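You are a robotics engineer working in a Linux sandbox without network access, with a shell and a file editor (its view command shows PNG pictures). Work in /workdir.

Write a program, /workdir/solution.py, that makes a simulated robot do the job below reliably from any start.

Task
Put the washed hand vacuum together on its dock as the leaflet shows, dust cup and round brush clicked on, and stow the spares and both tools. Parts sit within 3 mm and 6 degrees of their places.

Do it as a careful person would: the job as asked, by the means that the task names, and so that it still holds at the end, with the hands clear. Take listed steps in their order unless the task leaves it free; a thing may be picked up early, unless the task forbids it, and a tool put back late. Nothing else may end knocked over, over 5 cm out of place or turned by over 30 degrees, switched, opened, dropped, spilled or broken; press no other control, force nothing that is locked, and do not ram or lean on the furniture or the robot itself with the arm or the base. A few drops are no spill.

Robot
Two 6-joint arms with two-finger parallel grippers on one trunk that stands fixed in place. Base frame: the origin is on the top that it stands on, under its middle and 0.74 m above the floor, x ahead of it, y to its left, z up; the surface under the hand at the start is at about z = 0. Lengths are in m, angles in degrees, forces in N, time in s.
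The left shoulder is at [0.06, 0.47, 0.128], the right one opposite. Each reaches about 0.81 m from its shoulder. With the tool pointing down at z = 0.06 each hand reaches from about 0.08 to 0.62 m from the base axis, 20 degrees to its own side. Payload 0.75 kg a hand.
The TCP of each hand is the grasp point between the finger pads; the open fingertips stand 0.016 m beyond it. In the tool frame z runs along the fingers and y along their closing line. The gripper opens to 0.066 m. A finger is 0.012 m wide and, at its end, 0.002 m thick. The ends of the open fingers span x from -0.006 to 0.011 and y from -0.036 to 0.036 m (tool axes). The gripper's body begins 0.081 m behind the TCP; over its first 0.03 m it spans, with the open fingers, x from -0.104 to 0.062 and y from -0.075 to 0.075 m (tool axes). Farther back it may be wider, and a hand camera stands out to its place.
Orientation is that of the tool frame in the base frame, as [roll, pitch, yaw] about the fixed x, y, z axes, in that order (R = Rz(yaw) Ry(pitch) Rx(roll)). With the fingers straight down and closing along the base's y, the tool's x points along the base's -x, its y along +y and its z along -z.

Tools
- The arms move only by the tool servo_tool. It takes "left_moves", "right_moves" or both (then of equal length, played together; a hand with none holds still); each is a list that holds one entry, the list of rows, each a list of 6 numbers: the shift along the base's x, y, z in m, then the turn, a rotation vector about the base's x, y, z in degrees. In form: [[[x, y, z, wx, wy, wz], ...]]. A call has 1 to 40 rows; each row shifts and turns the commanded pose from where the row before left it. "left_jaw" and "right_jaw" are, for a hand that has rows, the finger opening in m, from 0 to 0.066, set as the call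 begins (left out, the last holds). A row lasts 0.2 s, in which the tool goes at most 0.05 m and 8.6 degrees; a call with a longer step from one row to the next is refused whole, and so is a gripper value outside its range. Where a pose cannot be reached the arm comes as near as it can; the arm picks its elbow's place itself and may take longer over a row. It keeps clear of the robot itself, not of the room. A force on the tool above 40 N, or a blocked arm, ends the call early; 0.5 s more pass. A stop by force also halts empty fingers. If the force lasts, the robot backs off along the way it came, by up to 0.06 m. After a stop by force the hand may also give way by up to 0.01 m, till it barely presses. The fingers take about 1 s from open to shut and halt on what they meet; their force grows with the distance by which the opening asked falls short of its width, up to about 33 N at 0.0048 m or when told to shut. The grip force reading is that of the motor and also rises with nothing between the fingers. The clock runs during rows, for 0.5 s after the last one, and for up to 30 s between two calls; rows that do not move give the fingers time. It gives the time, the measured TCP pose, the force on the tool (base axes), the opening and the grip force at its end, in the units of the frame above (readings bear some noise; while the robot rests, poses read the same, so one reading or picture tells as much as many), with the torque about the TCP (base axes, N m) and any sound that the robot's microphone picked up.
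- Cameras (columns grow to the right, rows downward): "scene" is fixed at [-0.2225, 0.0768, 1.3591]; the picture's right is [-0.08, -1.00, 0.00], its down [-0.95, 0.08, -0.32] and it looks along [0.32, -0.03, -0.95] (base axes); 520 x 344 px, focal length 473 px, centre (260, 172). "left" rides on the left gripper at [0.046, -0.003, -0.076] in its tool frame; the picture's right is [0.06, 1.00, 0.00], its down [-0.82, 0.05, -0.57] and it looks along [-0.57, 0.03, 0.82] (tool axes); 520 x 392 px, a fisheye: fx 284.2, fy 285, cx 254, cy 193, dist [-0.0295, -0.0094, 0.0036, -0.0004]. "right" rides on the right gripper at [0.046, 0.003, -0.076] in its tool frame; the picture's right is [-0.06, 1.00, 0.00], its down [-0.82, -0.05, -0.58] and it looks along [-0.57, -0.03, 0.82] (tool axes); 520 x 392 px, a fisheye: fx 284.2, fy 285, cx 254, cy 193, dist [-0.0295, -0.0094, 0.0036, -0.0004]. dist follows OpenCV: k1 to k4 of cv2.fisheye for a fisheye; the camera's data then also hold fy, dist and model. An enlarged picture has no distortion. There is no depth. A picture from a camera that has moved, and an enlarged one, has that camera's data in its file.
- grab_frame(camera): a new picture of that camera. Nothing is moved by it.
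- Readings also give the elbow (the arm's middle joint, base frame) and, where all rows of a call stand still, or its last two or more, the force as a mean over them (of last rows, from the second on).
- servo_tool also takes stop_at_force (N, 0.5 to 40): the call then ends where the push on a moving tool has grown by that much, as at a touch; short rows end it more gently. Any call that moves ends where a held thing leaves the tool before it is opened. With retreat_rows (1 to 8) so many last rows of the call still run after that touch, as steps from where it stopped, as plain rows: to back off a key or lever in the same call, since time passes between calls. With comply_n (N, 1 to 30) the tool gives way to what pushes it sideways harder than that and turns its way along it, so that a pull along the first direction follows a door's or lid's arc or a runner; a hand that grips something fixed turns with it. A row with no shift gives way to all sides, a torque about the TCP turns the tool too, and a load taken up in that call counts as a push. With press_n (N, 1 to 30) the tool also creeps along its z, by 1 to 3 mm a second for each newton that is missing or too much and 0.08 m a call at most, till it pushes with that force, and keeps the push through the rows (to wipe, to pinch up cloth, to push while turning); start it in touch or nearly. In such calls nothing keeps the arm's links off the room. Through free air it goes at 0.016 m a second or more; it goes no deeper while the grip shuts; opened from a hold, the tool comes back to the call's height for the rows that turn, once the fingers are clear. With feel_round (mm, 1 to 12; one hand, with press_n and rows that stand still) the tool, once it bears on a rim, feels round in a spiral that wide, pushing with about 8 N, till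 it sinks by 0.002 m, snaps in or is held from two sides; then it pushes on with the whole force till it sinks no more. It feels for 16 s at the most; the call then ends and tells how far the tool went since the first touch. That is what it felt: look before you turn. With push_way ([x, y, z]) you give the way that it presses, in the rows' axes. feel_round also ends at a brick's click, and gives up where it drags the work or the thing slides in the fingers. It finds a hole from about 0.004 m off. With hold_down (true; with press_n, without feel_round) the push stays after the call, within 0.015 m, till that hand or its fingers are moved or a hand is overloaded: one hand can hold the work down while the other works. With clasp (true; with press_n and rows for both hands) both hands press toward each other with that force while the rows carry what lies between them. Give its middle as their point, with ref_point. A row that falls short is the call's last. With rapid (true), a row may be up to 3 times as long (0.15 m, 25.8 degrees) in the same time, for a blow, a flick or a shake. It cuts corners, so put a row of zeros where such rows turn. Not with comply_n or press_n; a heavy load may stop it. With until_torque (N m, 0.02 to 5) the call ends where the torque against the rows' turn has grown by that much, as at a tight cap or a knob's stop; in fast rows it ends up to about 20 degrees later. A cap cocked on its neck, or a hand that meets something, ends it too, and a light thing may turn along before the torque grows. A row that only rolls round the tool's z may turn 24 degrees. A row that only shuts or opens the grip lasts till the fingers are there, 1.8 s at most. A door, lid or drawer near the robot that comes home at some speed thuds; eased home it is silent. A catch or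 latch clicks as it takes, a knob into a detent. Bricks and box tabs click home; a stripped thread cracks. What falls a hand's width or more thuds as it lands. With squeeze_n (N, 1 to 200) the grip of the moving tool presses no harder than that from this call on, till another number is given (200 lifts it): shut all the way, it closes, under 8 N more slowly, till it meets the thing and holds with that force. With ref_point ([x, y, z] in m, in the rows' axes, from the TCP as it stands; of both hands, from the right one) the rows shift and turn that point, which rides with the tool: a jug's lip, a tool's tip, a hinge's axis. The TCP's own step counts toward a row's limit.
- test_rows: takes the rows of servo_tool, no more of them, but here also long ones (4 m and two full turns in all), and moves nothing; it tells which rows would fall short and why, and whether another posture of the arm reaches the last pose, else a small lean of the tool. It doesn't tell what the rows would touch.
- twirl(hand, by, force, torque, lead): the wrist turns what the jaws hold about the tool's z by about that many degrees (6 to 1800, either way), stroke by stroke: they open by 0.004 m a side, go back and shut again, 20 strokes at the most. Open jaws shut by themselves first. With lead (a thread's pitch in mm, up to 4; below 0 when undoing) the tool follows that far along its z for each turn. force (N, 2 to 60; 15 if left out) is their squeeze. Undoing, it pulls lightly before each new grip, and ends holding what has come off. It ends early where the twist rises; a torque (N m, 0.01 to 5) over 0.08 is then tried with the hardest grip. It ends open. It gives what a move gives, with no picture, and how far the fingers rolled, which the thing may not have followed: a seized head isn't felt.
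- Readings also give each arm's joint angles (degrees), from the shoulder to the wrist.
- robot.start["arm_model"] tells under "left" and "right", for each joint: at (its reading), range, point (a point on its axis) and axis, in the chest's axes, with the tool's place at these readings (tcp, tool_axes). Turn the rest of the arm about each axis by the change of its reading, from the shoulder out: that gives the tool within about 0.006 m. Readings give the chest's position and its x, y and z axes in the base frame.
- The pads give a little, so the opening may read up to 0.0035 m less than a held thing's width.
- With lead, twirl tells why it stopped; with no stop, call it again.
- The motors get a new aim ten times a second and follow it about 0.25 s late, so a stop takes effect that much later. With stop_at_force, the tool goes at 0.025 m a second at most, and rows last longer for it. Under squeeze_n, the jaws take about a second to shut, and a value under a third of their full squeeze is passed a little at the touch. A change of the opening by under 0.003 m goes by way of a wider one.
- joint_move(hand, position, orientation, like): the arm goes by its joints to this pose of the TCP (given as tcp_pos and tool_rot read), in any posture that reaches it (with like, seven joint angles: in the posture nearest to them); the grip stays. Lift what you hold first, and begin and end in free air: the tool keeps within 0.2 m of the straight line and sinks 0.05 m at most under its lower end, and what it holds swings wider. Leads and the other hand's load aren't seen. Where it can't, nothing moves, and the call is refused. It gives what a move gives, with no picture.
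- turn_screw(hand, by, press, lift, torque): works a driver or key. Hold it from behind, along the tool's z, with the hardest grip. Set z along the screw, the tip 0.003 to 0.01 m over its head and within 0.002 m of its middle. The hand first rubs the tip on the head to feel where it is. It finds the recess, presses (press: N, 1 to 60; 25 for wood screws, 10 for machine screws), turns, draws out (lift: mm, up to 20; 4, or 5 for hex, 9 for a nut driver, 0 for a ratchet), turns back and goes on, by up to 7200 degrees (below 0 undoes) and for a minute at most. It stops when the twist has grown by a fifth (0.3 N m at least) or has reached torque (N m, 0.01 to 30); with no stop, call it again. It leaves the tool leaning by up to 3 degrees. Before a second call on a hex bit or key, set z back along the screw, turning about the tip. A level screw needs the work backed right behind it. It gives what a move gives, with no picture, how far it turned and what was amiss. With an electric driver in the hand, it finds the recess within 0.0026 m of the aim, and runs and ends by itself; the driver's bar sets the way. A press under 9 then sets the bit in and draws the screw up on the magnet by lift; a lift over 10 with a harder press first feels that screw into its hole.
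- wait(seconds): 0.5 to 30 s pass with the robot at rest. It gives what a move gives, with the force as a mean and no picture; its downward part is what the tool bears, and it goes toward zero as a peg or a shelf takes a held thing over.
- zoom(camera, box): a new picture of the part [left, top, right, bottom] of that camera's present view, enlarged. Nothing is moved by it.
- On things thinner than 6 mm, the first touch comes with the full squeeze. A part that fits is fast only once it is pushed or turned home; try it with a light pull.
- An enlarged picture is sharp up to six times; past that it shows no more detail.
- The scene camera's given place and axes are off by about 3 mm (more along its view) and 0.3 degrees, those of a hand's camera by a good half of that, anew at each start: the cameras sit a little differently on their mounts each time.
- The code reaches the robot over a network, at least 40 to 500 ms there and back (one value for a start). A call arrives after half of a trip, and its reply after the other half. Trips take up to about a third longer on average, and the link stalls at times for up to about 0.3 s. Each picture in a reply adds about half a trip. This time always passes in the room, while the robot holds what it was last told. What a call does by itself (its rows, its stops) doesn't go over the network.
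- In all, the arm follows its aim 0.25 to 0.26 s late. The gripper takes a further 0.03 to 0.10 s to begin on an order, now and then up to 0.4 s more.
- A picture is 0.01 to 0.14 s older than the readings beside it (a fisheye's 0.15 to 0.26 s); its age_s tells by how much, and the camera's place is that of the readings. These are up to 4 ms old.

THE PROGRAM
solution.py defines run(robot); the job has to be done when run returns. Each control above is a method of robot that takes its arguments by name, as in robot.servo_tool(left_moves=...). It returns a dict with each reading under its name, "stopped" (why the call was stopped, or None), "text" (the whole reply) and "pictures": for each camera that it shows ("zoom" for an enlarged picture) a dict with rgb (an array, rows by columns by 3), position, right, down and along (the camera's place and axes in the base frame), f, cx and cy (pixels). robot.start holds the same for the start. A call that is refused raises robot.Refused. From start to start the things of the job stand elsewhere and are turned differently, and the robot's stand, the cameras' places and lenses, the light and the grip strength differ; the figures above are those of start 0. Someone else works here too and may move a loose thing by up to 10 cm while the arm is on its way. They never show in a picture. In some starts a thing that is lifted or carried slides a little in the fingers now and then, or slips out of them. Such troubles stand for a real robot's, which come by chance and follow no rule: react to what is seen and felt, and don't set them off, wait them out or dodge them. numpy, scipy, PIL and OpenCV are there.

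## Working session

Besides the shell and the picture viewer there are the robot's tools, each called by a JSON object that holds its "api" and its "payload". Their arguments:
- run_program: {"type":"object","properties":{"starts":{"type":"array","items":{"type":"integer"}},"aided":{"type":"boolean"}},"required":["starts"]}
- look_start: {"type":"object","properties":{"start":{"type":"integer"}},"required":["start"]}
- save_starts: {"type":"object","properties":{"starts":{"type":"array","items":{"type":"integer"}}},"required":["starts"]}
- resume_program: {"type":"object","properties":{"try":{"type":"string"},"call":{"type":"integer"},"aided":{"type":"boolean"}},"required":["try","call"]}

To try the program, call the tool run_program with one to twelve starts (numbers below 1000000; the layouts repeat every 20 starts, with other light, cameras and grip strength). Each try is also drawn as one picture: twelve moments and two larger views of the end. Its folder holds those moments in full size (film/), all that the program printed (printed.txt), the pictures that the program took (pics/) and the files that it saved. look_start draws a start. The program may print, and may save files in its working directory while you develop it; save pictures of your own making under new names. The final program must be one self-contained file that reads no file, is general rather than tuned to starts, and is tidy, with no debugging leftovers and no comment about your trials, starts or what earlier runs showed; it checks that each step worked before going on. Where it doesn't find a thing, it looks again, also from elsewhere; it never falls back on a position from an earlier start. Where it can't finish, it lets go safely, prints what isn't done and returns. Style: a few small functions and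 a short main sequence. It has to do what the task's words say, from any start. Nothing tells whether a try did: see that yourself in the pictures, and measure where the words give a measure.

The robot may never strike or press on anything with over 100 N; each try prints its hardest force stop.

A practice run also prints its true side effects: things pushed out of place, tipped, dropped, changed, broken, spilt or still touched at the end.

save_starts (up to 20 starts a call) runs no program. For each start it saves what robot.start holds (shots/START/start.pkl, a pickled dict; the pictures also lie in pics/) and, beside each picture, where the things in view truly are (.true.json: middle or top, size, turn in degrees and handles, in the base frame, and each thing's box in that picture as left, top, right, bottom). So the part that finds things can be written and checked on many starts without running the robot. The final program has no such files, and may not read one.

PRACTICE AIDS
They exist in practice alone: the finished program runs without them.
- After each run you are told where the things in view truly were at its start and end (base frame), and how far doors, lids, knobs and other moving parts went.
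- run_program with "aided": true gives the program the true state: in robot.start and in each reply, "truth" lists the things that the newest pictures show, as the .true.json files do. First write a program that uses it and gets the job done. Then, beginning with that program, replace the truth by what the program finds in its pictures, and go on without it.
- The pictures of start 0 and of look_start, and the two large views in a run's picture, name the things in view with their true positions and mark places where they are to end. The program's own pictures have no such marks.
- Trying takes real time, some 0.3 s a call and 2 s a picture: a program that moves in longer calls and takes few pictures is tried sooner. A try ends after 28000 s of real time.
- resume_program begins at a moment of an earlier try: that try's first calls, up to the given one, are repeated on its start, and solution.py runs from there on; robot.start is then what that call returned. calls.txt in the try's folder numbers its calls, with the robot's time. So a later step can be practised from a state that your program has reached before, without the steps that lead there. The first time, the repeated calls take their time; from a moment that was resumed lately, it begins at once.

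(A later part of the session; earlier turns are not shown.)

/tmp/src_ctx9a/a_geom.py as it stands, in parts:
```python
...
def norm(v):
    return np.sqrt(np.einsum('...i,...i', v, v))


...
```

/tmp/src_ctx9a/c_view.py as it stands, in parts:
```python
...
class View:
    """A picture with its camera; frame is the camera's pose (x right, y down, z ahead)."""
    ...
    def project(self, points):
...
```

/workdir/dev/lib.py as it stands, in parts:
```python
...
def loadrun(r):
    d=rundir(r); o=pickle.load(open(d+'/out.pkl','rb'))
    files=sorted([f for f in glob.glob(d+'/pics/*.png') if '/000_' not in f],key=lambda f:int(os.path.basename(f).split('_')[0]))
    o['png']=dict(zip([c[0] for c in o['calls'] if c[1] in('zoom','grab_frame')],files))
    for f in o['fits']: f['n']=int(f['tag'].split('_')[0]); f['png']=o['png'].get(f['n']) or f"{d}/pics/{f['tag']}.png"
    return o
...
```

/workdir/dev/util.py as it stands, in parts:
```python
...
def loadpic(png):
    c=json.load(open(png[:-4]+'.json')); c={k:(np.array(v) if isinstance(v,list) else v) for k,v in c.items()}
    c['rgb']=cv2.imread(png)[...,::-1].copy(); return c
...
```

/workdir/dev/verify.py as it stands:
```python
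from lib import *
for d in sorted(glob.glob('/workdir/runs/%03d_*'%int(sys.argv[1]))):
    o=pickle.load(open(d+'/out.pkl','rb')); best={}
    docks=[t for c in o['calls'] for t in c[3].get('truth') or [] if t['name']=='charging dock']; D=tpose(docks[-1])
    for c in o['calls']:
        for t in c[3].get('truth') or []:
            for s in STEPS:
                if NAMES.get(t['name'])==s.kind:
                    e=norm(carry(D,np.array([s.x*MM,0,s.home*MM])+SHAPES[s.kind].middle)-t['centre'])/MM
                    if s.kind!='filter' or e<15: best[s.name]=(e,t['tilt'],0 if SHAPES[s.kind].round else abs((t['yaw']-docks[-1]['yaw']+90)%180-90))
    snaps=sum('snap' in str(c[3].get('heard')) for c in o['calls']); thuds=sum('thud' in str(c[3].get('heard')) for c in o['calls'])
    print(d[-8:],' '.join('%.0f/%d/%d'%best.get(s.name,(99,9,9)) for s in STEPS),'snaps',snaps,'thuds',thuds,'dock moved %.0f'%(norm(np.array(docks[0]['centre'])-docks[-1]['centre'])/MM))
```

{"api": "run_program", "payload": {"starts": [160,161,162,163,164,165,166,167,170,171,172,173], "aided": true}}

```text
start 160: the program ran to its end; ended at 831 s after 632 calls; force stops 0; side effects: none; picture: runs/039_start160/film.png
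truly, at the start (base frame, m): charging dock middle [0.348, 0.055, 0.026], turned -70.0 degrees; motor unit middle [0.271, 0.321, 0.067], turned -169.0 degrees; scent disc middle [0.177, 0.055, 0.006], turned 124.0 degrees; pleated filter middle [0.192, 0.304, 0.028], turned 110.0 degrees; mesh guard middle [0.512, -0.278, 0.026], turned 123.0 degrees; spare battery middle [0.135, -0.169, 0.031], turned -19.0 degrees; pleated filter middle [0.128, 0.228, 0.028], turned 161.0 degrees; crevice tool middle [0.308, -0.173, 0.058], turned 11.0 degrees; upholstery tool middle [0.463, -0.209, 0.03], turned -88.0 degrees; dust cup middle [0.098, 0.034, 0.053], turned -85.0 degrees; round dusting brush middle [0.221, -0.228, 0.028], turned -166.0 degrees; leaflet middle [0.583, 0.04, 0.133], turned -90.0 degrees
truly, at the end (base frame, m): charging dock middle [0.348, 0.055, 0.026], turned -70.0 degrees; motor unit middle [0.348, 0.055, 0.075], turned 174.0 degrees; pleated filter middle [0.307, 0.17, 0.036], turned 128.0 degrees; mesh guard middle [0.348, 0.056, 0.167], turned 128.0 degrees; spare battery middle [0.325, 0.118, 0.039], turned -71.0 degrees; crevice tool middle [0.369, -0.004, 0.09], turned 109.0 degrees; upholstery tool middle [0.387, -0.054, 0.062], turned -71.0 degrees; dust cup middle [0.348, 0.055, 0.186], turned -51.0 degrees; round dusting brush middle [0.348, 0.055, 0.247], turned 124.0 degrees
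levered cup 5 0
levered brush 3 1
A joint popped; the dust cup has clicked on again.
The hand vacuum is together on its dock, and the spares and tools are stowed.
calls 632 sim 830 real 1193 cpu 99

start 161: the program ran to its end; ended at 1156 s after 689 calls; force stops 0; side effects: none; picture: runs/039_start161/film.png
truly, at the start (base frame, m): charging dock middle [0.33, 0.05, 0.026], turned -86.0 degrees; motor unit middle [0.186, 0.061, 0.067], turned -115.0 degrees; scent disc middle [0.178, -0.065, 0.006], turned -32.0 degrees; pleated filter middle [0.139, 0.244, 0.028], turned 131.0 degrees; mesh guard middle [0.305, -0.256, 0.026], turned 91.0 degrees; spare battery middle [0.34, -0.167, 0.031], turned 76.0 degrees; pleated filter middle [0.308, 0.364, 0.028], turned -179.0 degrees; crevice tool middle [0.108, 0.022, 0.058], turned 103.0 degrees; upholstery tool middle [0.426, -0.334, 0.03], turned -113.0 degrees; dust cup middle [0.488, 0.221, 0.053], turned 102.0 degrees; round dusting brush middle [0.147, -0.207, 0.028], turned 42.0 degrees; leaflet middle [0.546, -0.066, 0.133], turned -83.0 degrees
truly, at the end (base frame, m): charging dock middle [0.33, 0.05, 0.026], turned -86.0 degrees; motor unit middle [0.331, 0.05, 0.075], turned -94.0 degrees; pleated filter middle [0.322, 0.171, 0.036], turned 162.0 degrees; mesh guard middle [0.331, 0.05, 0.167], turned 65.0 degrees; spare battery middle [0.326, 0.116, 0.039], turned 94.0 degrees; crevice tool middle [0.334, -0.014, 0.09], turned 94.0 degrees; upholstery tool middle [0.339, -0.065, 0.062], turned -86.0 degrees; dust cup middle [0.331, 0.05, 0.186], turned 98.0 degrees; round dusting brush middle [0.331, 0.05, 0.247], turned 80.0 degrees
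levered brush 5 1
A joint popped; the dust cup has clicked on again.
The hand vacuum is together on its dock, and the spares and tools are stowed.
calls 689 sim 1151 real 1431 cpu 98

start 162: the program ran to its end; ended at 1028 s after 704 calls; force stops 0; side effects: none; picture: runs/039_start162/film.png
truly, at the start (base frame, m): charging dock middle [0.352, 0.112, 0.026], turned -87.0 degrees; motor unit middle [0.218, 0.276, 0.067], turned 2.0 degrees; scent disc middle [0.378, -0.139, 0.006], turned 21.0 degrees; pleated filter middle [0.375, 0.309, 0.028], turned -118.0 degrees; mesh guard middle [0.225, 0.182, 0.026], turned 108.0 degrees; spare battery middle [0.241, 0.102, 0.031], turned 34.0 degrees; pleated filter middle [0.472, 0.191, 0.028], turned 76.0 degrees; crevice tool middle [0.129, -0.019, 0.058], turned -68.0 degrees; upholstery tool middle [0.253, -0.004, 0.03], turned 0.0 degrees; dust cup middle [0.503, 0.443, 0.053], turned 11.0 degrees; round dusting brush middle [0.454, -0.211, 0.028], turned -12.0 degrees; leaflet middle [0.618, 0.103, 0.133], turned -89.0 degrees
truly, at the end (base frame, m): charging dock middle [0.353, 0.112, 0.026], turned -87.0 degrees; motor unit middle [0.352, 0.111, 0.075], turned 7.0 degrees; pleated filter middle [0.347, 0.233, 0.036], turned -137.0 degrees; mesh guard middle [0.352, 0.111, 0.167], turned 124.0 degrees; spare battery middle [0.35, 0.177, 0.039], turned -87.0 degrees; crevice tool middle [0.356, 0.048, 0.09], turned -87.0 degrees; upholstery tool middle [0.359, -0.004, 0.062], turned 93.0 degrees; dust cup middle [0.352, 0.111, 0.186], turned -30.0 degrees; round dusting brush middle [0.352, 0.111, 0.247], turned 111.0 degrees
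Setback: the disc slipped out of the fingers.
Setback: the disc is not home yet.
levered brush 5 1
A joint popped; the dust cup has clicked on again.
The hand vacuum is together on its dock, and the spares and tools are stowed.
calls 704 sim 1025 real 1344 cpu 102

start 163: the program ran to its end; ended at 867 s after 669 calls; force stops 0; side effects: none; picture: runs/039_start163/film.png
truly, at the start (base frame, m): charging dock middle [0.334, -0.06, 0.026], turned -90.0 degrees; motor unit middle [0.366, 0.159, 0.067], turned -124.0 degrees; scent disc middle [0.445, 0.13, 0.006], turned -98.0 degrees; pleated filter middle [0.225, 0.034, 0.028], turned 153.0 degrees; mesh guard middle [0.432, -0.283, 0.026], turned -143.0 degrees; spare battery middle [0.156, 0.049, 0.031], turned 25.0 degrees; pleated filter middle [0.35, 0.348, 0.028], turned -63.0 degrees; crevice tool middle [0.295, -0.368, 0.058], turned 112.0 degrees; upholstery tool middle [0.157, -0.255, 0.03], turned -141.0 degrees; dust cup middle [0.192, 0.203, 0.053], turned -158.0 degrees; round dusting brush middle [0.441, 0.012, 0.028], turned -174.0 degrees; leaflet middle [0.583, -0.06, 0.133], turned -90.0 degrees
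truly, at the end (base frame, m): charging dock middle [0.334, -0.06, 0.026], turned -90.0 degrees; motor unit middle [0.333, -0.06, 0.075], turned -165.0 degrees; mesh guard middle [0.333, -0.06, 0.167], turned -100.0 degrees; spare battery middle [0.334, 0.005, 0.039], turned 90.0 degrees; pleated filter middle [0.335, 0.061, 0.036], turned -140.0 degrees; crevice tool middle [0.333, -0.124, 0.09], turned -90.0 degrees; upholstery tool middle [0.335, -0.176, 0.062], turned -90.0 degrees; dust cup middle [0.333, -0.06, 0.186], turned -171.0 degrees; round dusting brush middle [0.333, -0.06, 0.247], turned -163.0 degrees
Setback: the motor slipped out of the fingers.
levered cup 5 0
levered brush 1 1
A joint popped; the dust cup has clicked on again.
The hand vacuum is together on its dock, and the spares and tools are stowed.
calls 669 sim 866 real 1312 cpu 160

start 164: the program ran to its end; ended at 827 s after 626 calls; force stops 0; side effects: none; picture: runs/039_start164/film.png
truly, at the start (base frame, m): charging dock middle [0.353, 0.026, 0.026], turned 89.0 degrees; motor unit middle [0.199, 0.092, 0.067], turned 23.0 degrees; scent disc middle [0.148, 0.0, 0.006], turned 162.0 degrees; pleated filter middle [0.064, 0.219, 0.028], turned -149.0 degrees; mesh guard middle [0.221, 0.272, 0.026], turned 77.0 degrees; spare battery middle [0.32, -0.203, 0.031], turned 130.0 degrees; pleated filter middle [0.176, -0.13, 0.028], turned -96.0 degrees; crevice tool middle [0.418, -0.183, 0.058], turned -156.0 degrees; upholstery tool middle [0.221, -0.041, 0.03], turned 18.0 degrees; dust cup middle [0.336, 0.23, 0.053], turned -25.0 degrees; round dusting brush middle [0.347, -0.286, 0.028], turned -131.0 degrees; leaflet middle [0.564, 0.016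, 0.133], turned -92.0 degrees
truly, at the end (base frame, m): charging dock middle [0.353, 0.026, 0.026], turned 89.0 degrees; motor unit middle [0.353, 0.026, 0.075], turned 32.0 degrees; pleated filter middle [0.35, -0.095, 0.036], turned 150.0 degrees; mesh guard middle [0.354, 0.027, 0.167], turned 5.0 degrees; spare battery middle [0.351, -0.039, 0.039], turned -91.0 degrees; crevice tool middle [0.354, 0.09, 0.09], turned -91.0 degrees; upholstery tool middle [0.355, 0.142, 0.062], turned -91.0 degrees; dust cup middle [0.353, 0.026, 0.186], turned -9.0 degrees; round dusting brush middle [0.353, 0.026, 0.247], turned 142.0 degrees
levered brush 5 0
The hand vacuum is together on its dock, and the spares and tools are stowed.
calls 626 sim 825 real 1185 cpu 96

start 165: the program ran to its end; ended at 877 s after 630 calls; force stops 0; side effects: none; picture: runs/039_start165/film.png
truly, at the start (base frame, m): charging dock middle [0.334, 0.04, 0.026], turned -90.0 degrees; motor unit middle [0.219, 0.308, 0.067], turned 1.0 degrees; scent disc middle [0.432, -0.059, 0.006], turned 61.0 degrees; pleated filter middle [0.158, 0.117, 0.028], turned 169.0 degrees; mesh guard middle [0.284, -0.18, 0.026], turned -130.0 degrees; spare battery middle [0.36, -0.157, 0.031], turned -7.0 degrees; pleated filter middle [0.223, 0.167, 0.028], turned 151.0 degrees; crevice tool middle [0.241, 0.004, 0.058], turned 6.0 degrees; upholstery tool middle [0.309, -0.256, 0.03], turned -5.0 degrees; dust cup middle [0.305, 0.326, 0.053], turned -70.0 degrees; round dusting brush middle [0.1, -0.037, 0.028], turned -96.0 degrees; leaflet middle [0.573, -0.004, 0.133], turned -88.0 degrees
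truly, at the end (base frame, m): charging dock middle [0.334, 0.04, 0.026], turned -90.0 degrees; motor unit middle [0.334, 0.04, 0.075], turned -17.0 degrees; pleated filter middle [0.334, 0.161, 0.036], turned 157.0 degrees; mesh guard middle [0.333, 0.04, 0.167], turned -70.0 degrees; spare battery middle [0.335, 0.105, 0.039], turned 90.0 degrees; crevice tool middle [0.334, -0.024, 0.09], turned 90.0 degrees; upholstery tool middle [0.334, -0.075, 0.062], turned 90.0 degrees; dust cup middle [0.334, 0.04, 0.186], turned -123.0 degrees; round dusting brush middle [0.334, 0.04, 0.247], turned -36.0 degrees
levered brush 4 1
A joint popped; the dust cup has clicked on again.
Setback: the battery is not home yet.
The hand vacuum is together on its dock, and the spares and tools are stowed.
calls 630 sim 875 real 1231 cpu 91

start 166: the program ran to its end; ended at 774 s after 616 calls; force stops 0; side effects: none; picture: runs/039_start166/film.png
truly, at the start (base frame, m): charging dock middle [0.385, 0.049, 0.026], turned -83.0 degrees; motor unit middle [0.411, 0.429, 0.067], turned -81.0 degrees; scent disc middle [0.217, 0.261, 0.006], turned -89.0 degrees; pleated filter middle [0.43, 0.316, 0.028], turned 50.0 degrees; mesh guard middle [0.253, 0.17, 0.026], turned -54.0 degrees; spare battery middle [0.199, 0.049, 0.031], turned 74.0 degrees; pleated filter middle [0.301, 0.314, 0.028], turned 4.0 degrees; crevice tool middle [0.221, -0.139, 0.058], turned 173.0 degrees; upholstery tool middle [0.307, -0.233, 0.03], turned -29.0 degrees; dust cup middle [0.16, 0.162, 0.053], turned 26.0 degrees; round dusting brush middle [0.244, -0.046, 0.028], turned 80.0 degrees; leaflet middle [0.576, 0.015, 0.133], turned -90.0 degrees
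truly, at the end (base frame, m): charging dock middle [0.385, 0.049, 0.026], turned -83.0 degrees; motor unit middle [0.385, 0.05, 0.075], turned -134.0 degrees; mesh guard middle [0.386, 0.049, 0.167], turned -6.0 degrees; spare battery middle [0.378, 0.114, 0.039], turned 97.0 degrees; pleated filter middle [0.371, 0.17, 0.036], turned -7.0 degrees; crevice tool middle [0.391, -0.014, 0.09], turned -84.0 degrees; upholstery tool middle [0.398, -0.065, 0.062], turned -84.0 degrees; dust cup middle [0.385, 0.05, 0.186], turned 15.0 degrees; round dusting brush middle [0.385, 0.05, 0.247], turned 67.0 degrees
levered cup 5 0
levered brush 3 1
A joint popped; the dust cup has clicked on again.
The hand vacuum is together on its dock, and the spares and tools are stowed.
calls 616 sim 772 real 1158 cpu 85

start 167: the program ran to its end; ended at 849 s after 648 calls; force stops 0; side effects: none; picture: runs/039_start167/film.png
truly, at the start (base frame, m): charging dock middle [0.345, 0.02, 0.026], turned -91.0 degrees; motor unit middle [0.477, 0.181, 0.067], turned -154.0 degrees; scent disc middle [0.384, 0.269, 0.006], turned -24.0 degrees; pleated filter middle [0.264, 0.256, 0.028], turned -69.0 degrees; mesh guard middle [0.164, 0.089, 0.026], turned 160.0 degrees; spare battery middle [0.222, -0.334, 0.031], turned -35.0 degrees; pleated filter middle [0.173, -0.037, 0.028], turned 155.0 degrees; crevice tool middle [0.249, -0.027, 0.058], turned 89.0 degrees; upholstery tool middle [0.384, -0.18, 0.03], turned -13.0 degrees; dust cup middle [0.535, 0.331, 0.053], turned 59.0 degrees; round dusting brush middle [0.399, -0.27, 0.028], turned -89.0 degrees; leaflet middle [0.633, -0.01, 0.133], turned -90.0 degrees
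truly, at the end (base frame, m): charging dock middle [0.345, 0.02, 0.026], turned -91.0 degrees; motor unit middle [0.345, 0.02, 0.075], turned 174.0 degrees; pleated filter middle [0.348, 0.142, 0.036], turned -101.0 degrees; mesh guard middle [0.346, 0.019, 0.167], turned -158.0 degrees; spare battery middle [0.346, 0.085, 0.039], turned -92.0 degrees; crevice tool middle [0.344, -0.044, 0.09], turned 89.0 degrees; upholstery tool middle [0.342, -0.096, 0.062], turned 89.0 degrees; dust cup middle [0.345, 0.02, 0.186], turned 30.0 degrees; round dusting brush middle [0.345, 0.02, 0.247], turned -169.0 degrees
levered brush 2 1
A joint popped; the dust cup has clicked on again.
Setback: the filter is not where it was.
The hand vacuum is together on its dock, and the spares and tools are stowed.
calls 648 sim 847 real 1200 cpu 98

start 170: the program ran to its end; ended at 1041 s after 701 calls; force stops 0; side effects: none; picture: runs/039_start170/film.png
truly, at the start (base frame, m): charging dock middle [0.317, 0.059, 0.026], turned -88.0 degrees; motor unit middle [0.316, 0.307, 0.067], turned -90.0 degrees; scent disc middle [0.126, 0.21, 0.006], turned -144.0 degrees; pleated filter middle [0.388, 0.257, 0.028], turned -63.0 degrees; mesh guard middle [0.178, 0.079, 0.026], turned 115.0 degrees; spare battery middle [0.186, -0.144, 0.031], turned -27.0 degrees; pleated filter middle [0.261, 0.395, 0.028], turned 31.0 degrees; crevice tool middle [0.173, -0.224, 0.058], turned 91.0 degrees; upholstery tool middle [0.135, -0.02, 0.03], turned -96.0 degrees; dust cup middle [0.409, 0.41, 0.053], turned 110.0 degrees; round dusting brush middle [0.28, -0.3, 0.028], turned 39.0 degrees; leaflet middle [0.56, 0.04, 0.133], turned -87.0 degrees
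truly, at the end (base frame, m): charging dock middle [0.317, 0.059, 0.026], turned -88.0 degrees; motor unit middle [0.316, 0.059, 0.075], turned -123.0 degrees; mesh guard middle [0.317, 0.058, 0.167], turned 159.0 degrees; spare battery middle [0.316, 0.124, 0.039], turned -88.0 degrees; pleated filter middle [0.314, 0.18, 0.036], turned 17.0 degrees; crevice tool middle [0.318, -0.005, 0.09], turned 92.0 degrees; upholstery tool middle [0.32, -0.056, 0.062], turned -88.0 degrees; dust cup middle [0.316, 0.059, 0.186], turned 66.0 degrees; round dusting brush middle [0.316, 0.059, 0.247], turned -33.0 degrees
levered brush 3 1
A joint popped; the dust cup has clicked on again.
The hand vacuum is together on its dock, and the spares and tools are stowed.
calls 701 sim 1037 real 1352 cpu 98

start 171: the program ran to its end; ended at 962 s after 686 calls; force stops 0; side effects: none; picture: runs/039_start171/film.png
truly, at the start (base frame, m): charging dock middle [0.317, 0.044, 0.026], turned -92.0 degrees; motor unit middle [0.141, 0.207, 0.067], turned -19.0 degrees; scent disc middle [0.184, 0.046, 0.006], turned -100.0 degrees; pleated filter middle [0.068, -0.11, 0.028], turned 63.0 degrees; mesh guard middle [0.195, -0.209, 0.026], turned -126.0 degrees; spare battery middle [0.329, -0.234, 0.031], turned 167.0 degrees; pleated filter middle [0.252, 0.275, 0.028], turned -178.0 degrees; crevice tool middle [0.004, -0.132, 0.058], turned 96.0 degrees; upholstery tool middle [0.301, -0.357, 0.03], turned 45.0 degrees; dust cup middle [0.083, 0.116, 0.053], turned -136.0 degrees; round dusting brush middle [0.168, -0.061, 0.028], turned -53.0 degrees; leaflet middle [0.52, -0.138, 0.133], turned -91.0 degrees
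truly, at the end (base frame, m): charging dock middle [0.317, 0.044, 0.026], turned -92.0 degrees; motor unit middle [0.316, 0.044, 0.075], turned -10.0 degrees; pleated filter middle [0.322, 0.165, 0.036], turned 144.0 degrees; mesh guard middle [0.316, 0.045, 0.167], turned 113.0 degrees; spare battery middle [0.319, 0.11, 0.039], turned 88.0 degrees; crevice tool middle [0.314, -0.019, 0.09], turned 87.0 degrees; upholstery tool middle [0.312, -0.071, 0.062], turned 87.0 degrees; dust cup middle [0.316, 0.044, 0.186], turned -107.0 degrees; round dusting brush middle [0.316, 0.044, 0.247], turned -11.0 degrees; leaflet middle [0.52, -0.138, 0.133], turned -91.0 degrees
levered cup 5 0
levered brush 3 1
A joint popped; the dust cup has clicked on again.
The hand vacuum is together on its dock, and the spares and tools are stowed.
calls 686 sim 960 real 1342 cpu 97

start 172: the program ran to its end; ended at 823 s after 652 calls; force stops 0; side effects: none; picture: runs/039_start172/film.png
truly, at the start (base frame, m): charging dock middle [0.384, 0.09, 0.026], turned -90.0 degrees; motor unit middle [0.485, 0.049, 0.067], turned -101.0 degrees; scent disc middle [0.113, -0.051, 0.006], turned 173.0 degrees; pleated filter middle [0.138, 0.266, 0.028], turned 51.0 degrees; mesh guard middle [0.195, 0.008, 0.026], turned 178.0 degrees; spare battery middle [0.175, 0.135, 0.031], turned 89.0 degrees; pleated filter middle [0.121, 0.054, 0.028], turned 141.0 degrees; crevice tool middle [0.424, -0.152, 0.058], turned -65.0 degrees; upholstery tool middle [0.35, -0.145, 0.03], turned -134.0 degrees; dust cup middle [0.376, 0.327, 0.053], turned 139.0 degrees; round dusting brush middle [0.139, -0.147, 0.028], turned -113.0 degrees; leaflet middle [0.632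, 0.1, 0.133], turned -89.0 degrees
truly, at the end (base frame, m): charging dock middle [0.384, 0.09, 0.026], turned -90.0 degrees; motor unit middle [0.384, 0.09, 0.075], turned -102.0 degrees; pleated filter middle [0.385, 0.211, 0.036], turned 66.0 degrees; mesh guard middle [0.384, 0.09, 0.167], turned -158.0 degrees; spare battery middle [0.384, 0.156, 0.039], turned 90.0 degrees; crevice tool middle [0.384, 0.026, 0.09], turned -89.0 degrees; upholstery tool middle [0.384, -0.026, 0.062], turned -90.0 degrees; dust cup middle [0.384, 0.09, 0.186], turned 84.0 degrees; round dusting brush middle [0.384, 0.09, 0.247], turned -62.0 degrees
Setback: the cup is not where it was.
levered brush 2 1
A joint popped; the dust cup has clicked on again.
The hand vacuum is together on its dock, and the spares and tools are stowed.
calls 652 sim 822 real 1232 cpu 113

start 173: the program ran to its end; ended at 784 s after 637 calls; force stops 0; side effects: none; picture: runs/039_start173/film.png
truly, at the start (base frame, m): charging dock middle [0.383, 0.101, 0.026], turned -91.0 degrees; motor unit middle [0.312, 0.327, 0.067], turned -90.0 degrees; scent disc middle [0.196, 0.038, 0.006], turned -12.0 degrees; pleated filter middle [0.207, 0.222, 0.028], turned 148.0 degrees; mesh guard middle [0.485, -0.072, 0.026], turned -174.0 degrees; spare battery middle [0.241, 0.15, 0.031], turned 69.0 degrees; pleated filter middle [0.251, -0.006, 0.028], turned 103.0 degrees; crevice tool middle [0.414, -0.124, 0.058], turned -169.0 degrees; upholstery tool middle [0.467, -0.25, 0.03], turned -129.0 degrees; dust cup middle [0.46, 0.348, 0.053], turned -54.0 degrees; round dusting brush middle [0.293, -0.232, 0.028], turned 158.0 degrees; leaflet middle [0.623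, 0.125, 0.133], turned -91.0 degrees
truly, at the end (base frame, m): charging dock middle [0.383, 0.101, 0.026], turned -91.0 degrees; motor unit middle [0.383, 0.101, 0.075], turned -105.0 degrees; pleated filter middle [0.384, 0.223, 0.036], turned 167.0 degrees; mesh guard middle [0.383, 0.101, 0.167], turned -68.0 degrees; spare battery middle [0.383, 0.166, 0.039], turned -91.0 degrees; crevice tool middle [0.382, 0.037, 0.09], turned -90.0 degrees; upholstery tool middle [0.382, -0.015, 0.062], turned -91.0 degrees; dust cup middle [0.383, 0.101, 0.186], turned -84.0 degrees; round dusting brush middle [0.383, 0.101, 0.247], turned 172.0 degrees
levered brush 5 0
The hand vacuum is together on its dock, and the spares and tools are stowed.
calls 637 sim 783 real 1164 cpu 85
```

```bash
cd /workdir/dev; sed -i "s/snaps=sum('snap' in str(c\[3\].get('heard')) for c in o\['calls'\])/snaps='%d-%d'%tuple(sum(str(c[3].get('heard')).count(w) for c in o['calls']) for w in ('snap','pop'))/" verify.py; export OPENBLAS_NUM_THREADS=1; python3 verify.py 39; grep -c WIDE /workdir/runs/039_*/log.txt | cut -d/ -f4- | tr '\n' ' '; echo; python3 knocks.py 39 | tail -20; n=$(grep TROUBLE /workdir/runs/039_start165/log.txt | cut -d' ' -f1); ./lg 39:165 $((n-22)) $((n+25)) . 'follow| way |appraise|place|check'
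```

```text
start160 0/0/0 1/0/0 1/0/0 1/0/0 1/0/0 1/0/0 1/0/1 1/0/0 2/0/1 1/0/1 snaps 3-1 thuds 0 dock moved 0
start161 1/0/0 1/0/0 1/0/0 1/0/0 1/0/0 1/0/0 1/0/0 1/0/0 1/0/0 1/0/0 snaps 3-1 thuds 0 dock moved 0
start162 1/0/0 1/0/0 1/0/0 1/0/0 2/0/0 2/0/0 1/0/0 1/0/0 1/0/0 0/0/0 snaps 3-1 thuds 1 dock moved 1
start163 1/0/0 2/0/0 1/0/0 1/0/0 1/0/0 1/0/0 1/0/0 1/0/0 1/0/0 1/0/0 snaps 3-1 thuds 0 dock moved 0
start164 1/0/0 1/0/0 0/0/0 1/0/0 1/0/0 1/0/0 1/0/0 1/0/0 0/0/0 0/0/0 snaps 2-0 thuds 0 dock moved 0
start165 0/0/0 2/0/0 1/0/0 1/0/0 1/0/0 1/0/0 1/0/0 1/0/0 0/0/0 1/0/0 snaps 3-1 thuds 0 dock moved 0
start166 1/0/0 1/0/0 1/0/0 1/0/0 1/0/0 1/0/0 1/0/0 1/0/0 2/0/1 2/0/1 snaps 3-1 thuds 0 dock moved 0
start167 1/0/0 1/0/0 1/0/0 1/0/0 1/0/0 1/0/0 1/0/1 1/0/0 0/0/0 1/0/0 snaps 3-1 thuds 0 dock moved 0
start170 1/0/0 1/0/0 1/0/0 1/0/0 1/0/0 1/0/0 2/0/0 2/0/0 1/0/0 1/0/0 snaps 3-1 thuds 0 dock moved 0
start171 1/0/0 1/0/0 2/0/0 1/0/0 1/0/0 1/0/0 0/0/0 1/0/0 1/0/1 1/0/1 snaps 3-1 thuds 0 dock moved 0
start172 0/0/0 1/0/0 1/0/0 0/0/0 1/0/0 1/0/0 0/0/0 1/0/0 0/0/1 0/0/0 snaps 3-1 thuds 0 dock moved 0
start173 1/0/0 1/0/0 1/0/0 0/0/0 1/0/0 1/0/0 2/0/0 1/0/0 0/0/1 1/0/0 snaps 2-0 thuds 0 dock moved 0
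039_start160/log.txt:0 039_start161/log.txt:0 039_start162/log.txt:0 039_start163/log.txt:0 039_start164/log.txt:0 039_start165/log.txt:0 039_start166/log.txt:0 039_start167/log.txt:0 039_start170/log.txt:0 039_start171/log.txt:0 039_start172/log.txt:0 039_start173/log.txt:0 
160 
161 
162 
163 
164 
165 
166 
167 
170 
171 
172 
173 
427 grip 0.80 117 [-0.45 0.0 -0.1 -0.0 0.1 -0.1]
427 sight left dock 0.83 71 [-0.6 -0.01 0.4 0.1 0.1 -0.1]
428 sight right dock 0.78 104 [0.35 0.0 -0.2 -0.0 0.0 -0.1]
428 watch 0.75 119 [1.75 0.2 0.2 0.9 -2.1 0.5] ray [0.8 0.0 -0.4]
428 watch 0.76 116 [0.4 0.13 0.6 0.8 1.0 0.6] ray [0.8 0.0 -0.4]
428 over [0.1 1.43 32.21 0.5 -1.1 0.5] battery xyz [334, 107, 71] yaw 90.0 tilt 1 foot 40
433 lined [-0.64 0.96 25.8 0.0 0.2 -0.2]
434 down 21.86 [-0.74 0.4 22.4 -0.1 0. 0.1] [0.9 0.4 2.3]
435 down 17.86 [-0.36 0.1 18.5 0. 0.1 0.2] [-2.9 2.2 0.8]
436 down 13.86 [-0.09 -0.0 13.3 -0.0 0.0 0.1] [-1. 1.4 0.6]
437 down 9.86 [-0.73 0.3 10.7 0.1 0.0 -0.1] [1.4 -0.4 1.9]
438 down 5.86 [-0.75 0.2 6.3 -0.0 0.0 0.0] [1.2 -1.8 2.3]
439 down 1.86 [-0.55 0.4 3.2 -0.1 0.0 -0.1] [-0.1 -1.5 2.1]
440 down -1.73 [0.67 -0.7 0.6 -0.4 -0.1 0.2] [-1.5 2.2 5.9]
441 down -4.38 [0.83 -1.2 0.5 -0.5 -0.3 0.2] [-1.9 3.2 12.4]
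442 grip 0.80 81 [0.31 -0.6 -0.5 -0.1 -0.1 0.0]
442 sight left dock 0.88 70 [0.73 1.2 0.5 0.3 -0.4 0.2]
443 sight right dock 0.80 72 [-0.28 -0.0 0. 0.0 0.0 0.0]
443 watch 0.78 68 [1.83 2.2 0.1 1.0 -0.9 0.1] ray [0.8 0.0 -0.5]
443 watch 0.79 68 [2.16 2.3 0.0 1.1 -1.1 0.2] ray [0.8 0.0 -0.5]
443 in? [0.77 -1.17 0.1 -0.4 -0.4 0.0] [-1.9 3.2 12.4] battery xyz [335, 105, 39] yaw 90.0 tilt 0 foot 8
445 opened [0.03 0.4 -0.29 0.1 0.0 -0.0]
448 sight right dock 0.83 71 [-0.04 -0.2 -0.3 -0. -0.0 -0.0]
448 watch 0.82 103 [3.04 -0.6 -0.8 0.0 -1.3 0.1] ray [0.8 0.0 -0.5]
448 END [3.04 -0.64 -0.8 2.0 -0.0 -179.8] False battery xyz [335, 105, 39] yaw 90.0 tilt 0 foot 8
449 sight left dock 0.87 123 [0.4 1.25 0.9 0.3 -0.3 0.0]
449 watch 0.84 101 [0.99 -3.0 -1.4 -0.6 -0.2 0.0] ray [0.0 -0.5 -0.8]
449 END [0.99 -3.06 -1.4 0.4 -1.2 -179.9] False battery xyz [335, 105, 39] yaw 90.0 tilt 0 foot 8
449 TROUBLE the battery is not home yet
458 viewpoint (0, -10, 0.04, 0) 8.27 0.77
460 sight left dock 0.65 1068 [-0.27 -0.2 1.2 -0.1 -0.0 0.1]
461 sight left dock 0.80 118 [0.25 -0.1 -0.3 -0.0 -0.0 -0.0]
461 watch 0.83 101 [1.32 -1.7 -1.2 0.0 0.4 0.0] ray [0.3 -0.5 -0.7]
461 END [1.32 -1.77 -1.2 -0.6 -0.0 -179.9] True battery xyz [335, 105, 39] yaw 90.0 tilt 0 foot 8
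469 ===== filter 0.48 left 0.03 20.00
472 sight left filter 0.62 143 [2.02 1.2 -1.6 0.1 -0.7 -0.0]
473 at [-4.8 4.79 35.26 0.3 0.0 -0.1] filter xyz [158, 117, 28] yaw 169.0 tilt 0 foot 0
474 sight left filter 0.67 145 [0.63 0.5 0.5 -0.1 -0.2 -0.1]
```

```bash
cd /workdir; ls runs | awk -F_ '{print $1}' | uniq -c | tr '\n' ';'; ls /tmp/*.png | head -50; ls dev/tests; du -sh runs; df -h . | tail -1
```

```text
      1 002;      1 003;      3 004;      1 005;      2 006;      1 007;      1 008;      2 009;      2 010;      2 011;      4 012;      4 013;      3 014;     10 015;     10 016;      8 018;     12 019;      4 020;     12 021;      1 023;      1 024;     10 025;     12 026;     12 027;      1 028;      1 029;      1 030;      1 032;      1 033;      1 034;      1 035;      1 036;      1 037;      1 038;     12 039;/tmp/f_16:20.png
/tmp/f_16:21.png
/tmp/f_16:22.png
/tmp/f_16:23.png
/tmp/f_16:24.png
/tmp/f_16:25.png
/tmp/f_16:26.png
/tmp/f_16:27.png
/tmp/f_16:28.png
/tmp/f_16:49.png
/tmp/m.png
/tmp/m1.png
/tmp/m2.png
/tmp/mos_16:20_after.png
/tmp/mos_16:20_before.png
/tmp/mos_16:21_after.png
/tmp/mos_16:21_before.png
/tmp/mos_16:22_after.png
/tmp/mos_16:22_before.png
/tmp/mos_16:23_after.png
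/tmp/mos_16:23_before.png
/tmp/mos_16:24_after.png
/tmp/mos_16:24_before.png
/tmp/mos_16:25_after.png
/tmp/mos_16:25_before.png
/tmp/mos_16:26_after.png
/tmp/mos_16:26_before.png
/tmp/mos_16:27_after.png
/tmp/mos_16:27_before.png
/tmp/mos_16:28_after.png
/tmp/mos_16:28_before.png
/tmp/mos_16:49_after.png
/tmp/mos_16:49_before.png
aided.py
arm.py
calib.py
collect.py
drops.py
first.py
flat.py
keepout.py
pops.py
rel.py
repress.py
resume.inc
10G	runs
/dev/vda        252G   13G   70G  15% /
```

```bash
cd /workdir; ls runs/002*/ runs/002*/pics | head -40; ls /tmp/*.png /tmp/*.jpg 2>/dev/null | grep -v -E 'mos_|f_16'; ls pics | head
```

```text
runs/002_start7/:
calls.txt
film
film.png
pics
printed.txt
solution.py

runs/002_start7/pics:
000_left.json
000_left.png
000_right.json
000_right.png
000_scene.json
000_scene.png
002_scene.json
002_scene.png
/tmp/m.png
/tmp/m1.png
/tmp/m2.png
```

View /workdir/runs/039_start163/film.png

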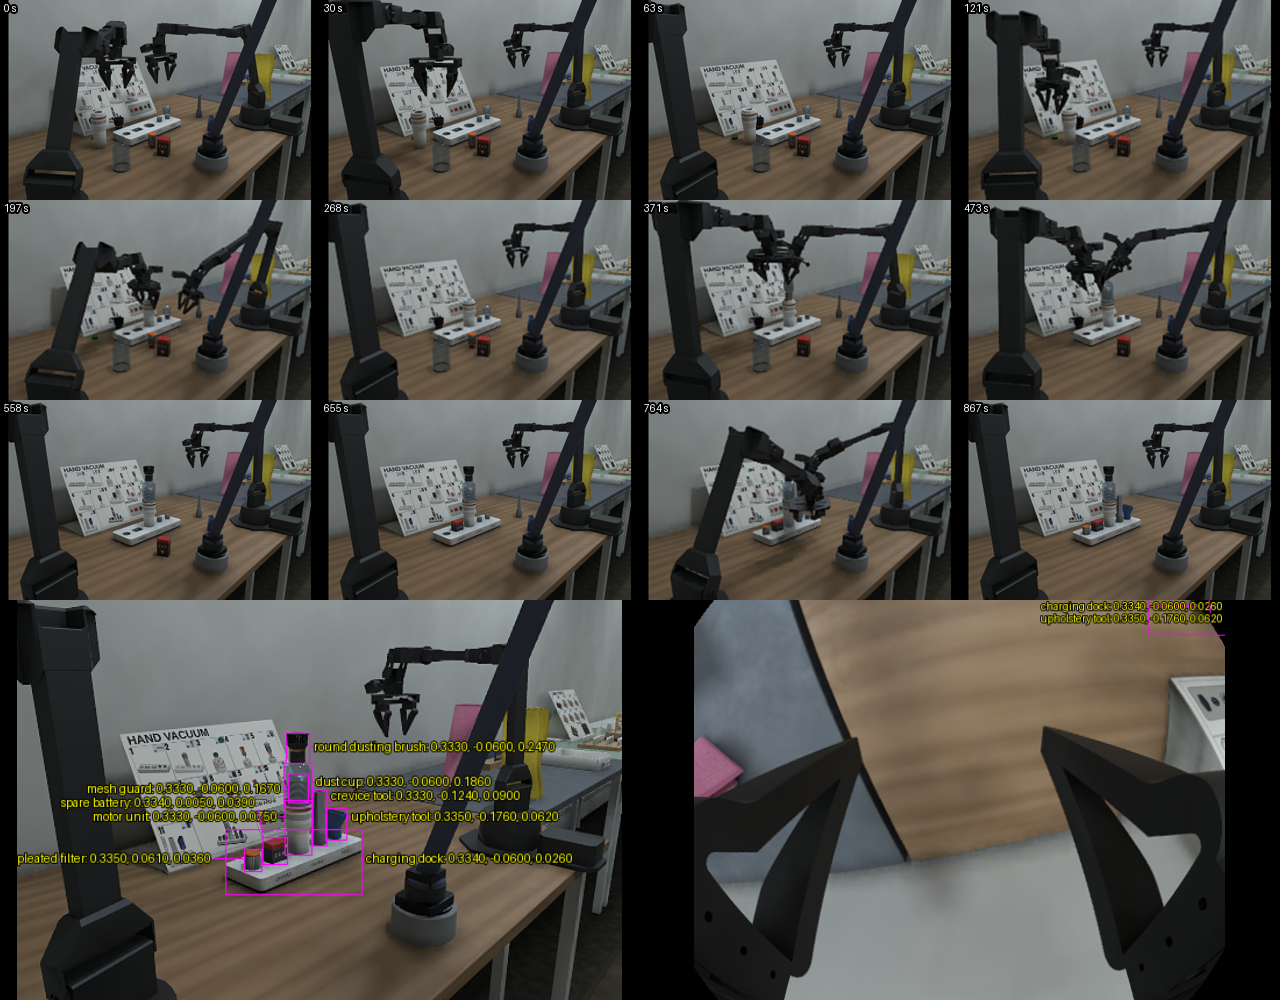

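```bash
cd /workdir; for d in runs/003_* runs/004_* runs/005_*; do echo $d $(ls $d/pics/*.png | wc -l); done; cat runs/003_*/calls.txt | cut -c1-120 | head -30
```

```text
runs/003_start7 22
runs/004_start4 16
runs/004_start6 16
runs/004_start9 16
runs/005_start29 3
1 2.7 s servo_tool
2 3.1 s grab_frame
3 3.6 s zoom
4 4.2 s zoom
5 4.7 s zoom
6 5.3 s zoom
7 6.0 s zoom
8 6.6 s zoom
9 7.1 s zoom
10 7.7 s zoom
11 8.2 s zoom
12 8.8 s zoom
13 9.3 s zoom
14 9.9 s zoom
15 10.5 s zoom
16 11.1 s zoom
17 11.7 s zoom
18 12.3 s zoom
19 12.8 s zoom
20 13.4 s zoom
```

View /workdir/runs/002_start7/pics/002_scene.png

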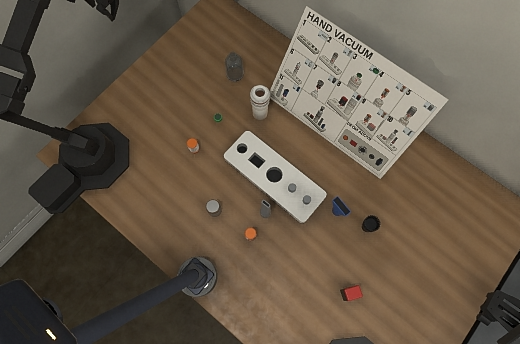

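```bash
cd /workdir; python3 - <<'E'
import cv2,glob,numpy as np
fs=sorted(glob.glob('runs/003_start7/pics/*zoom*.png')); print(fs[:3],len(fs))
ims=[cv2.resize(cv2.imread(f),(260,172)) for f in fs]
for im,f in zip(ims,fs): cv2.putText(im,f.split('/')[-1][:3],(5,20),0,0.7,(0,0,255),2)
while len(ims)%6: ims.append(ims[0]*0)
cv2.imwrite('/tmp/m.png',np.vstack([np.hstack(ims[i:i+6]) for i in range(0,len(ims),6)]))
E
```

```text
['runs/003_start7/pics/003_zoom.png', 'runs/003_start7/pics/004_zoom.png', 'runs/003_start7/pics/005_zoom.png'] 18
```

View /tmp/m.png

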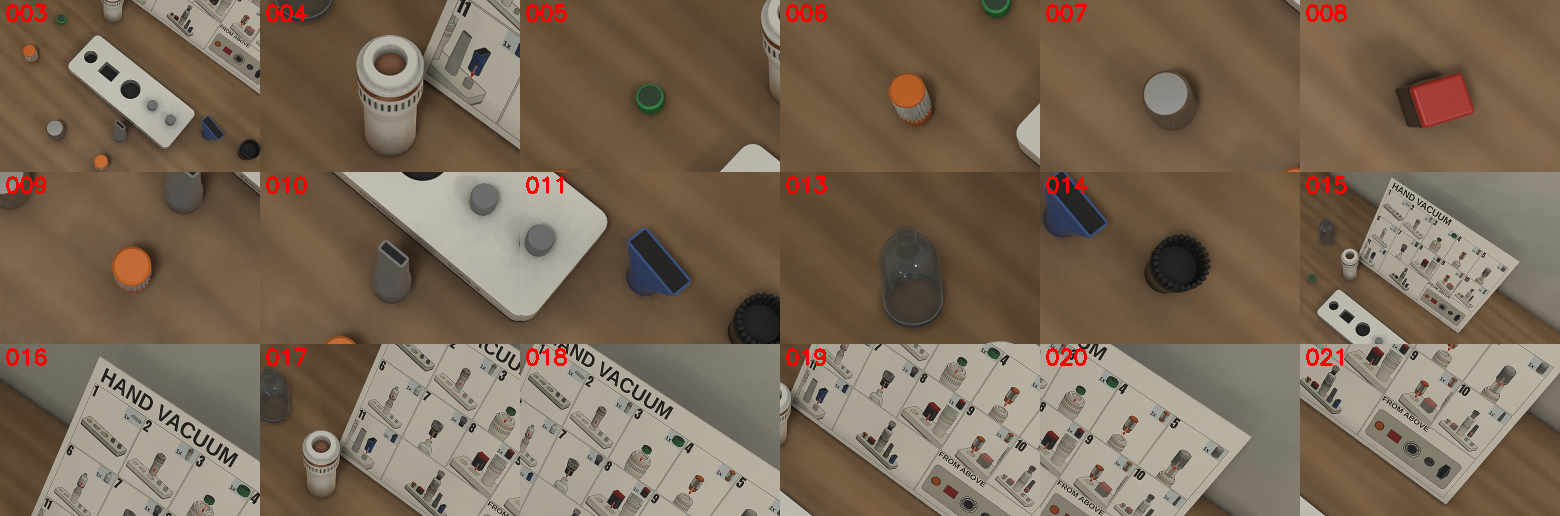

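```bash
cd /workdir/dev; cat > /tmp/q.py <<'E'
from lib import *
ims=[]
for d in sorted(glob.glob('/workdir/runs/0[123]*')):
    if not os.path.exists(d+'/out.pkl'): continue
    try: o=loadrun(os.path.basename(d))
    except Exception as e: continue
    got=[]
    for n,name,kw,r in o['calls']:
        for t in r.get('truth') or []:
            if t['name']=='scent disc' and t['tilt']>150 and name=='zoom' and n in o['png']:
                v=View(loadpic(o['png'][n])); u=v.project(np.array(t['centre']))
                size=v.focal[0]*0.025/norm(np.array(t['centre'])-v.frame[:3,3])
                if 40<u[0]<v.free.shape[1]-40 and 40<u[1]<v.free.shape[0]-40: got.append((size,n))
    if got:
        print(d[-12:],len(got),[n for s,n in got][:12])
        for s,n in sorted(got)[-2:]:
            im=cv2.resize(cv2.imread(o['png'][n]),(300,300)); cv2.putText(im,d[-12:]+' %d'%n,(5,20),0,0.6,(0,0,255),2); ims.append(im)
while len(ims)%4: ims.append(ims[0]*0)
cv2.imwrite('/tmp/m.png',np.vstack([np.hstack(ims[i:i+4]) for i in range(0,len(ims),4)]))
E
PYTHONPATH=. timeout 500 python3 /tmp/q.py
```

```text
Traceback (most recent call last):
  File "/tmp/q.py", line 1, in <module>
    from lib import *
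  File "/workdir/dev/lib.py", line 2, in <module>
    from util import *
  File "/workdir/dev/util.py", line 1, in <module>
    import json,pickle,numpy as np,cv2,glob,os,sys
ModuleNotFoundError: No module named 'cv2'
```

View /tmp/m.png

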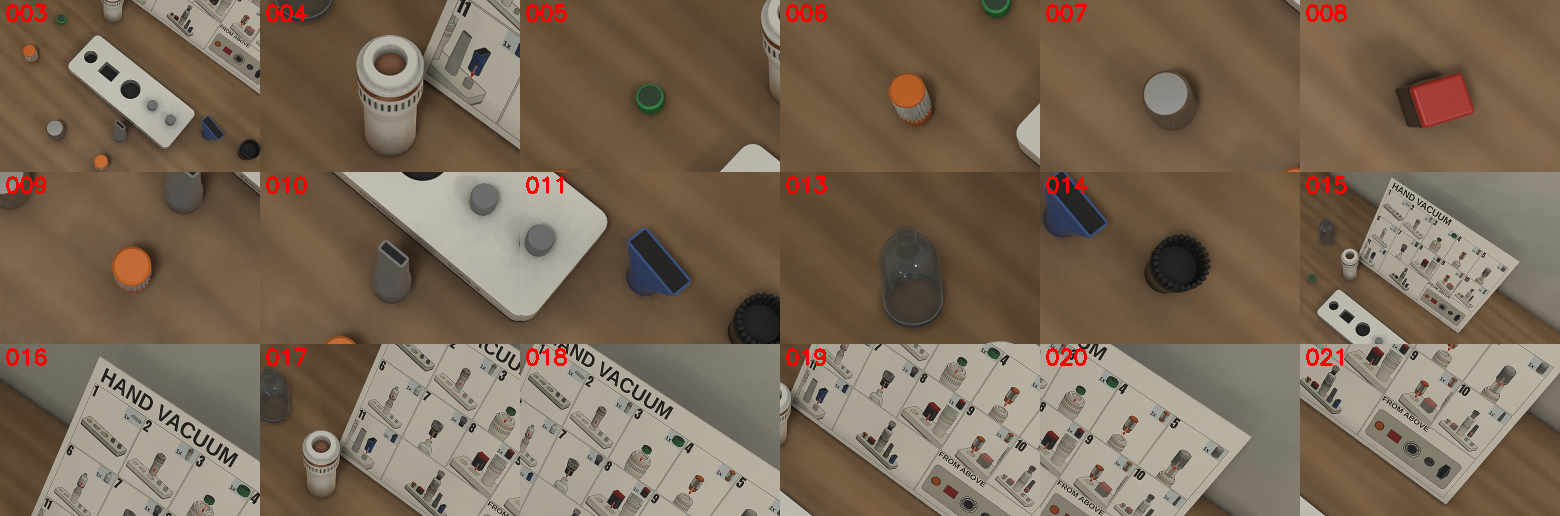

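```bash
cd /workdir/dev; cp /tmp/q.py _q.py; timeout 500 python3 _q.py
```

```text
s/018_start9 21 [107, 108, 117, 122, 126, 127, 135, 147, 151, 161, 167, 171]
019_start104 2 [679, 680]
019_start107 24 [594, 598, 605, 609, 696, 700, 750, 763, 767, 774, 781, 785]
019_start108 6 [470, 479, 484, 491, 493, 537]
019_start109 20 [123, 134, 138, 145, 147, 182, 185, 191, 216, 219, 225, 265]
025_start120 54 [688, 691, 719, 730, 731, 732, 733, 734, 735, 745, 751, 752]
027_start151 17 [92, 97, 102, 107, 110, 117, 119, 132, 138, 143, 144, 148]
```

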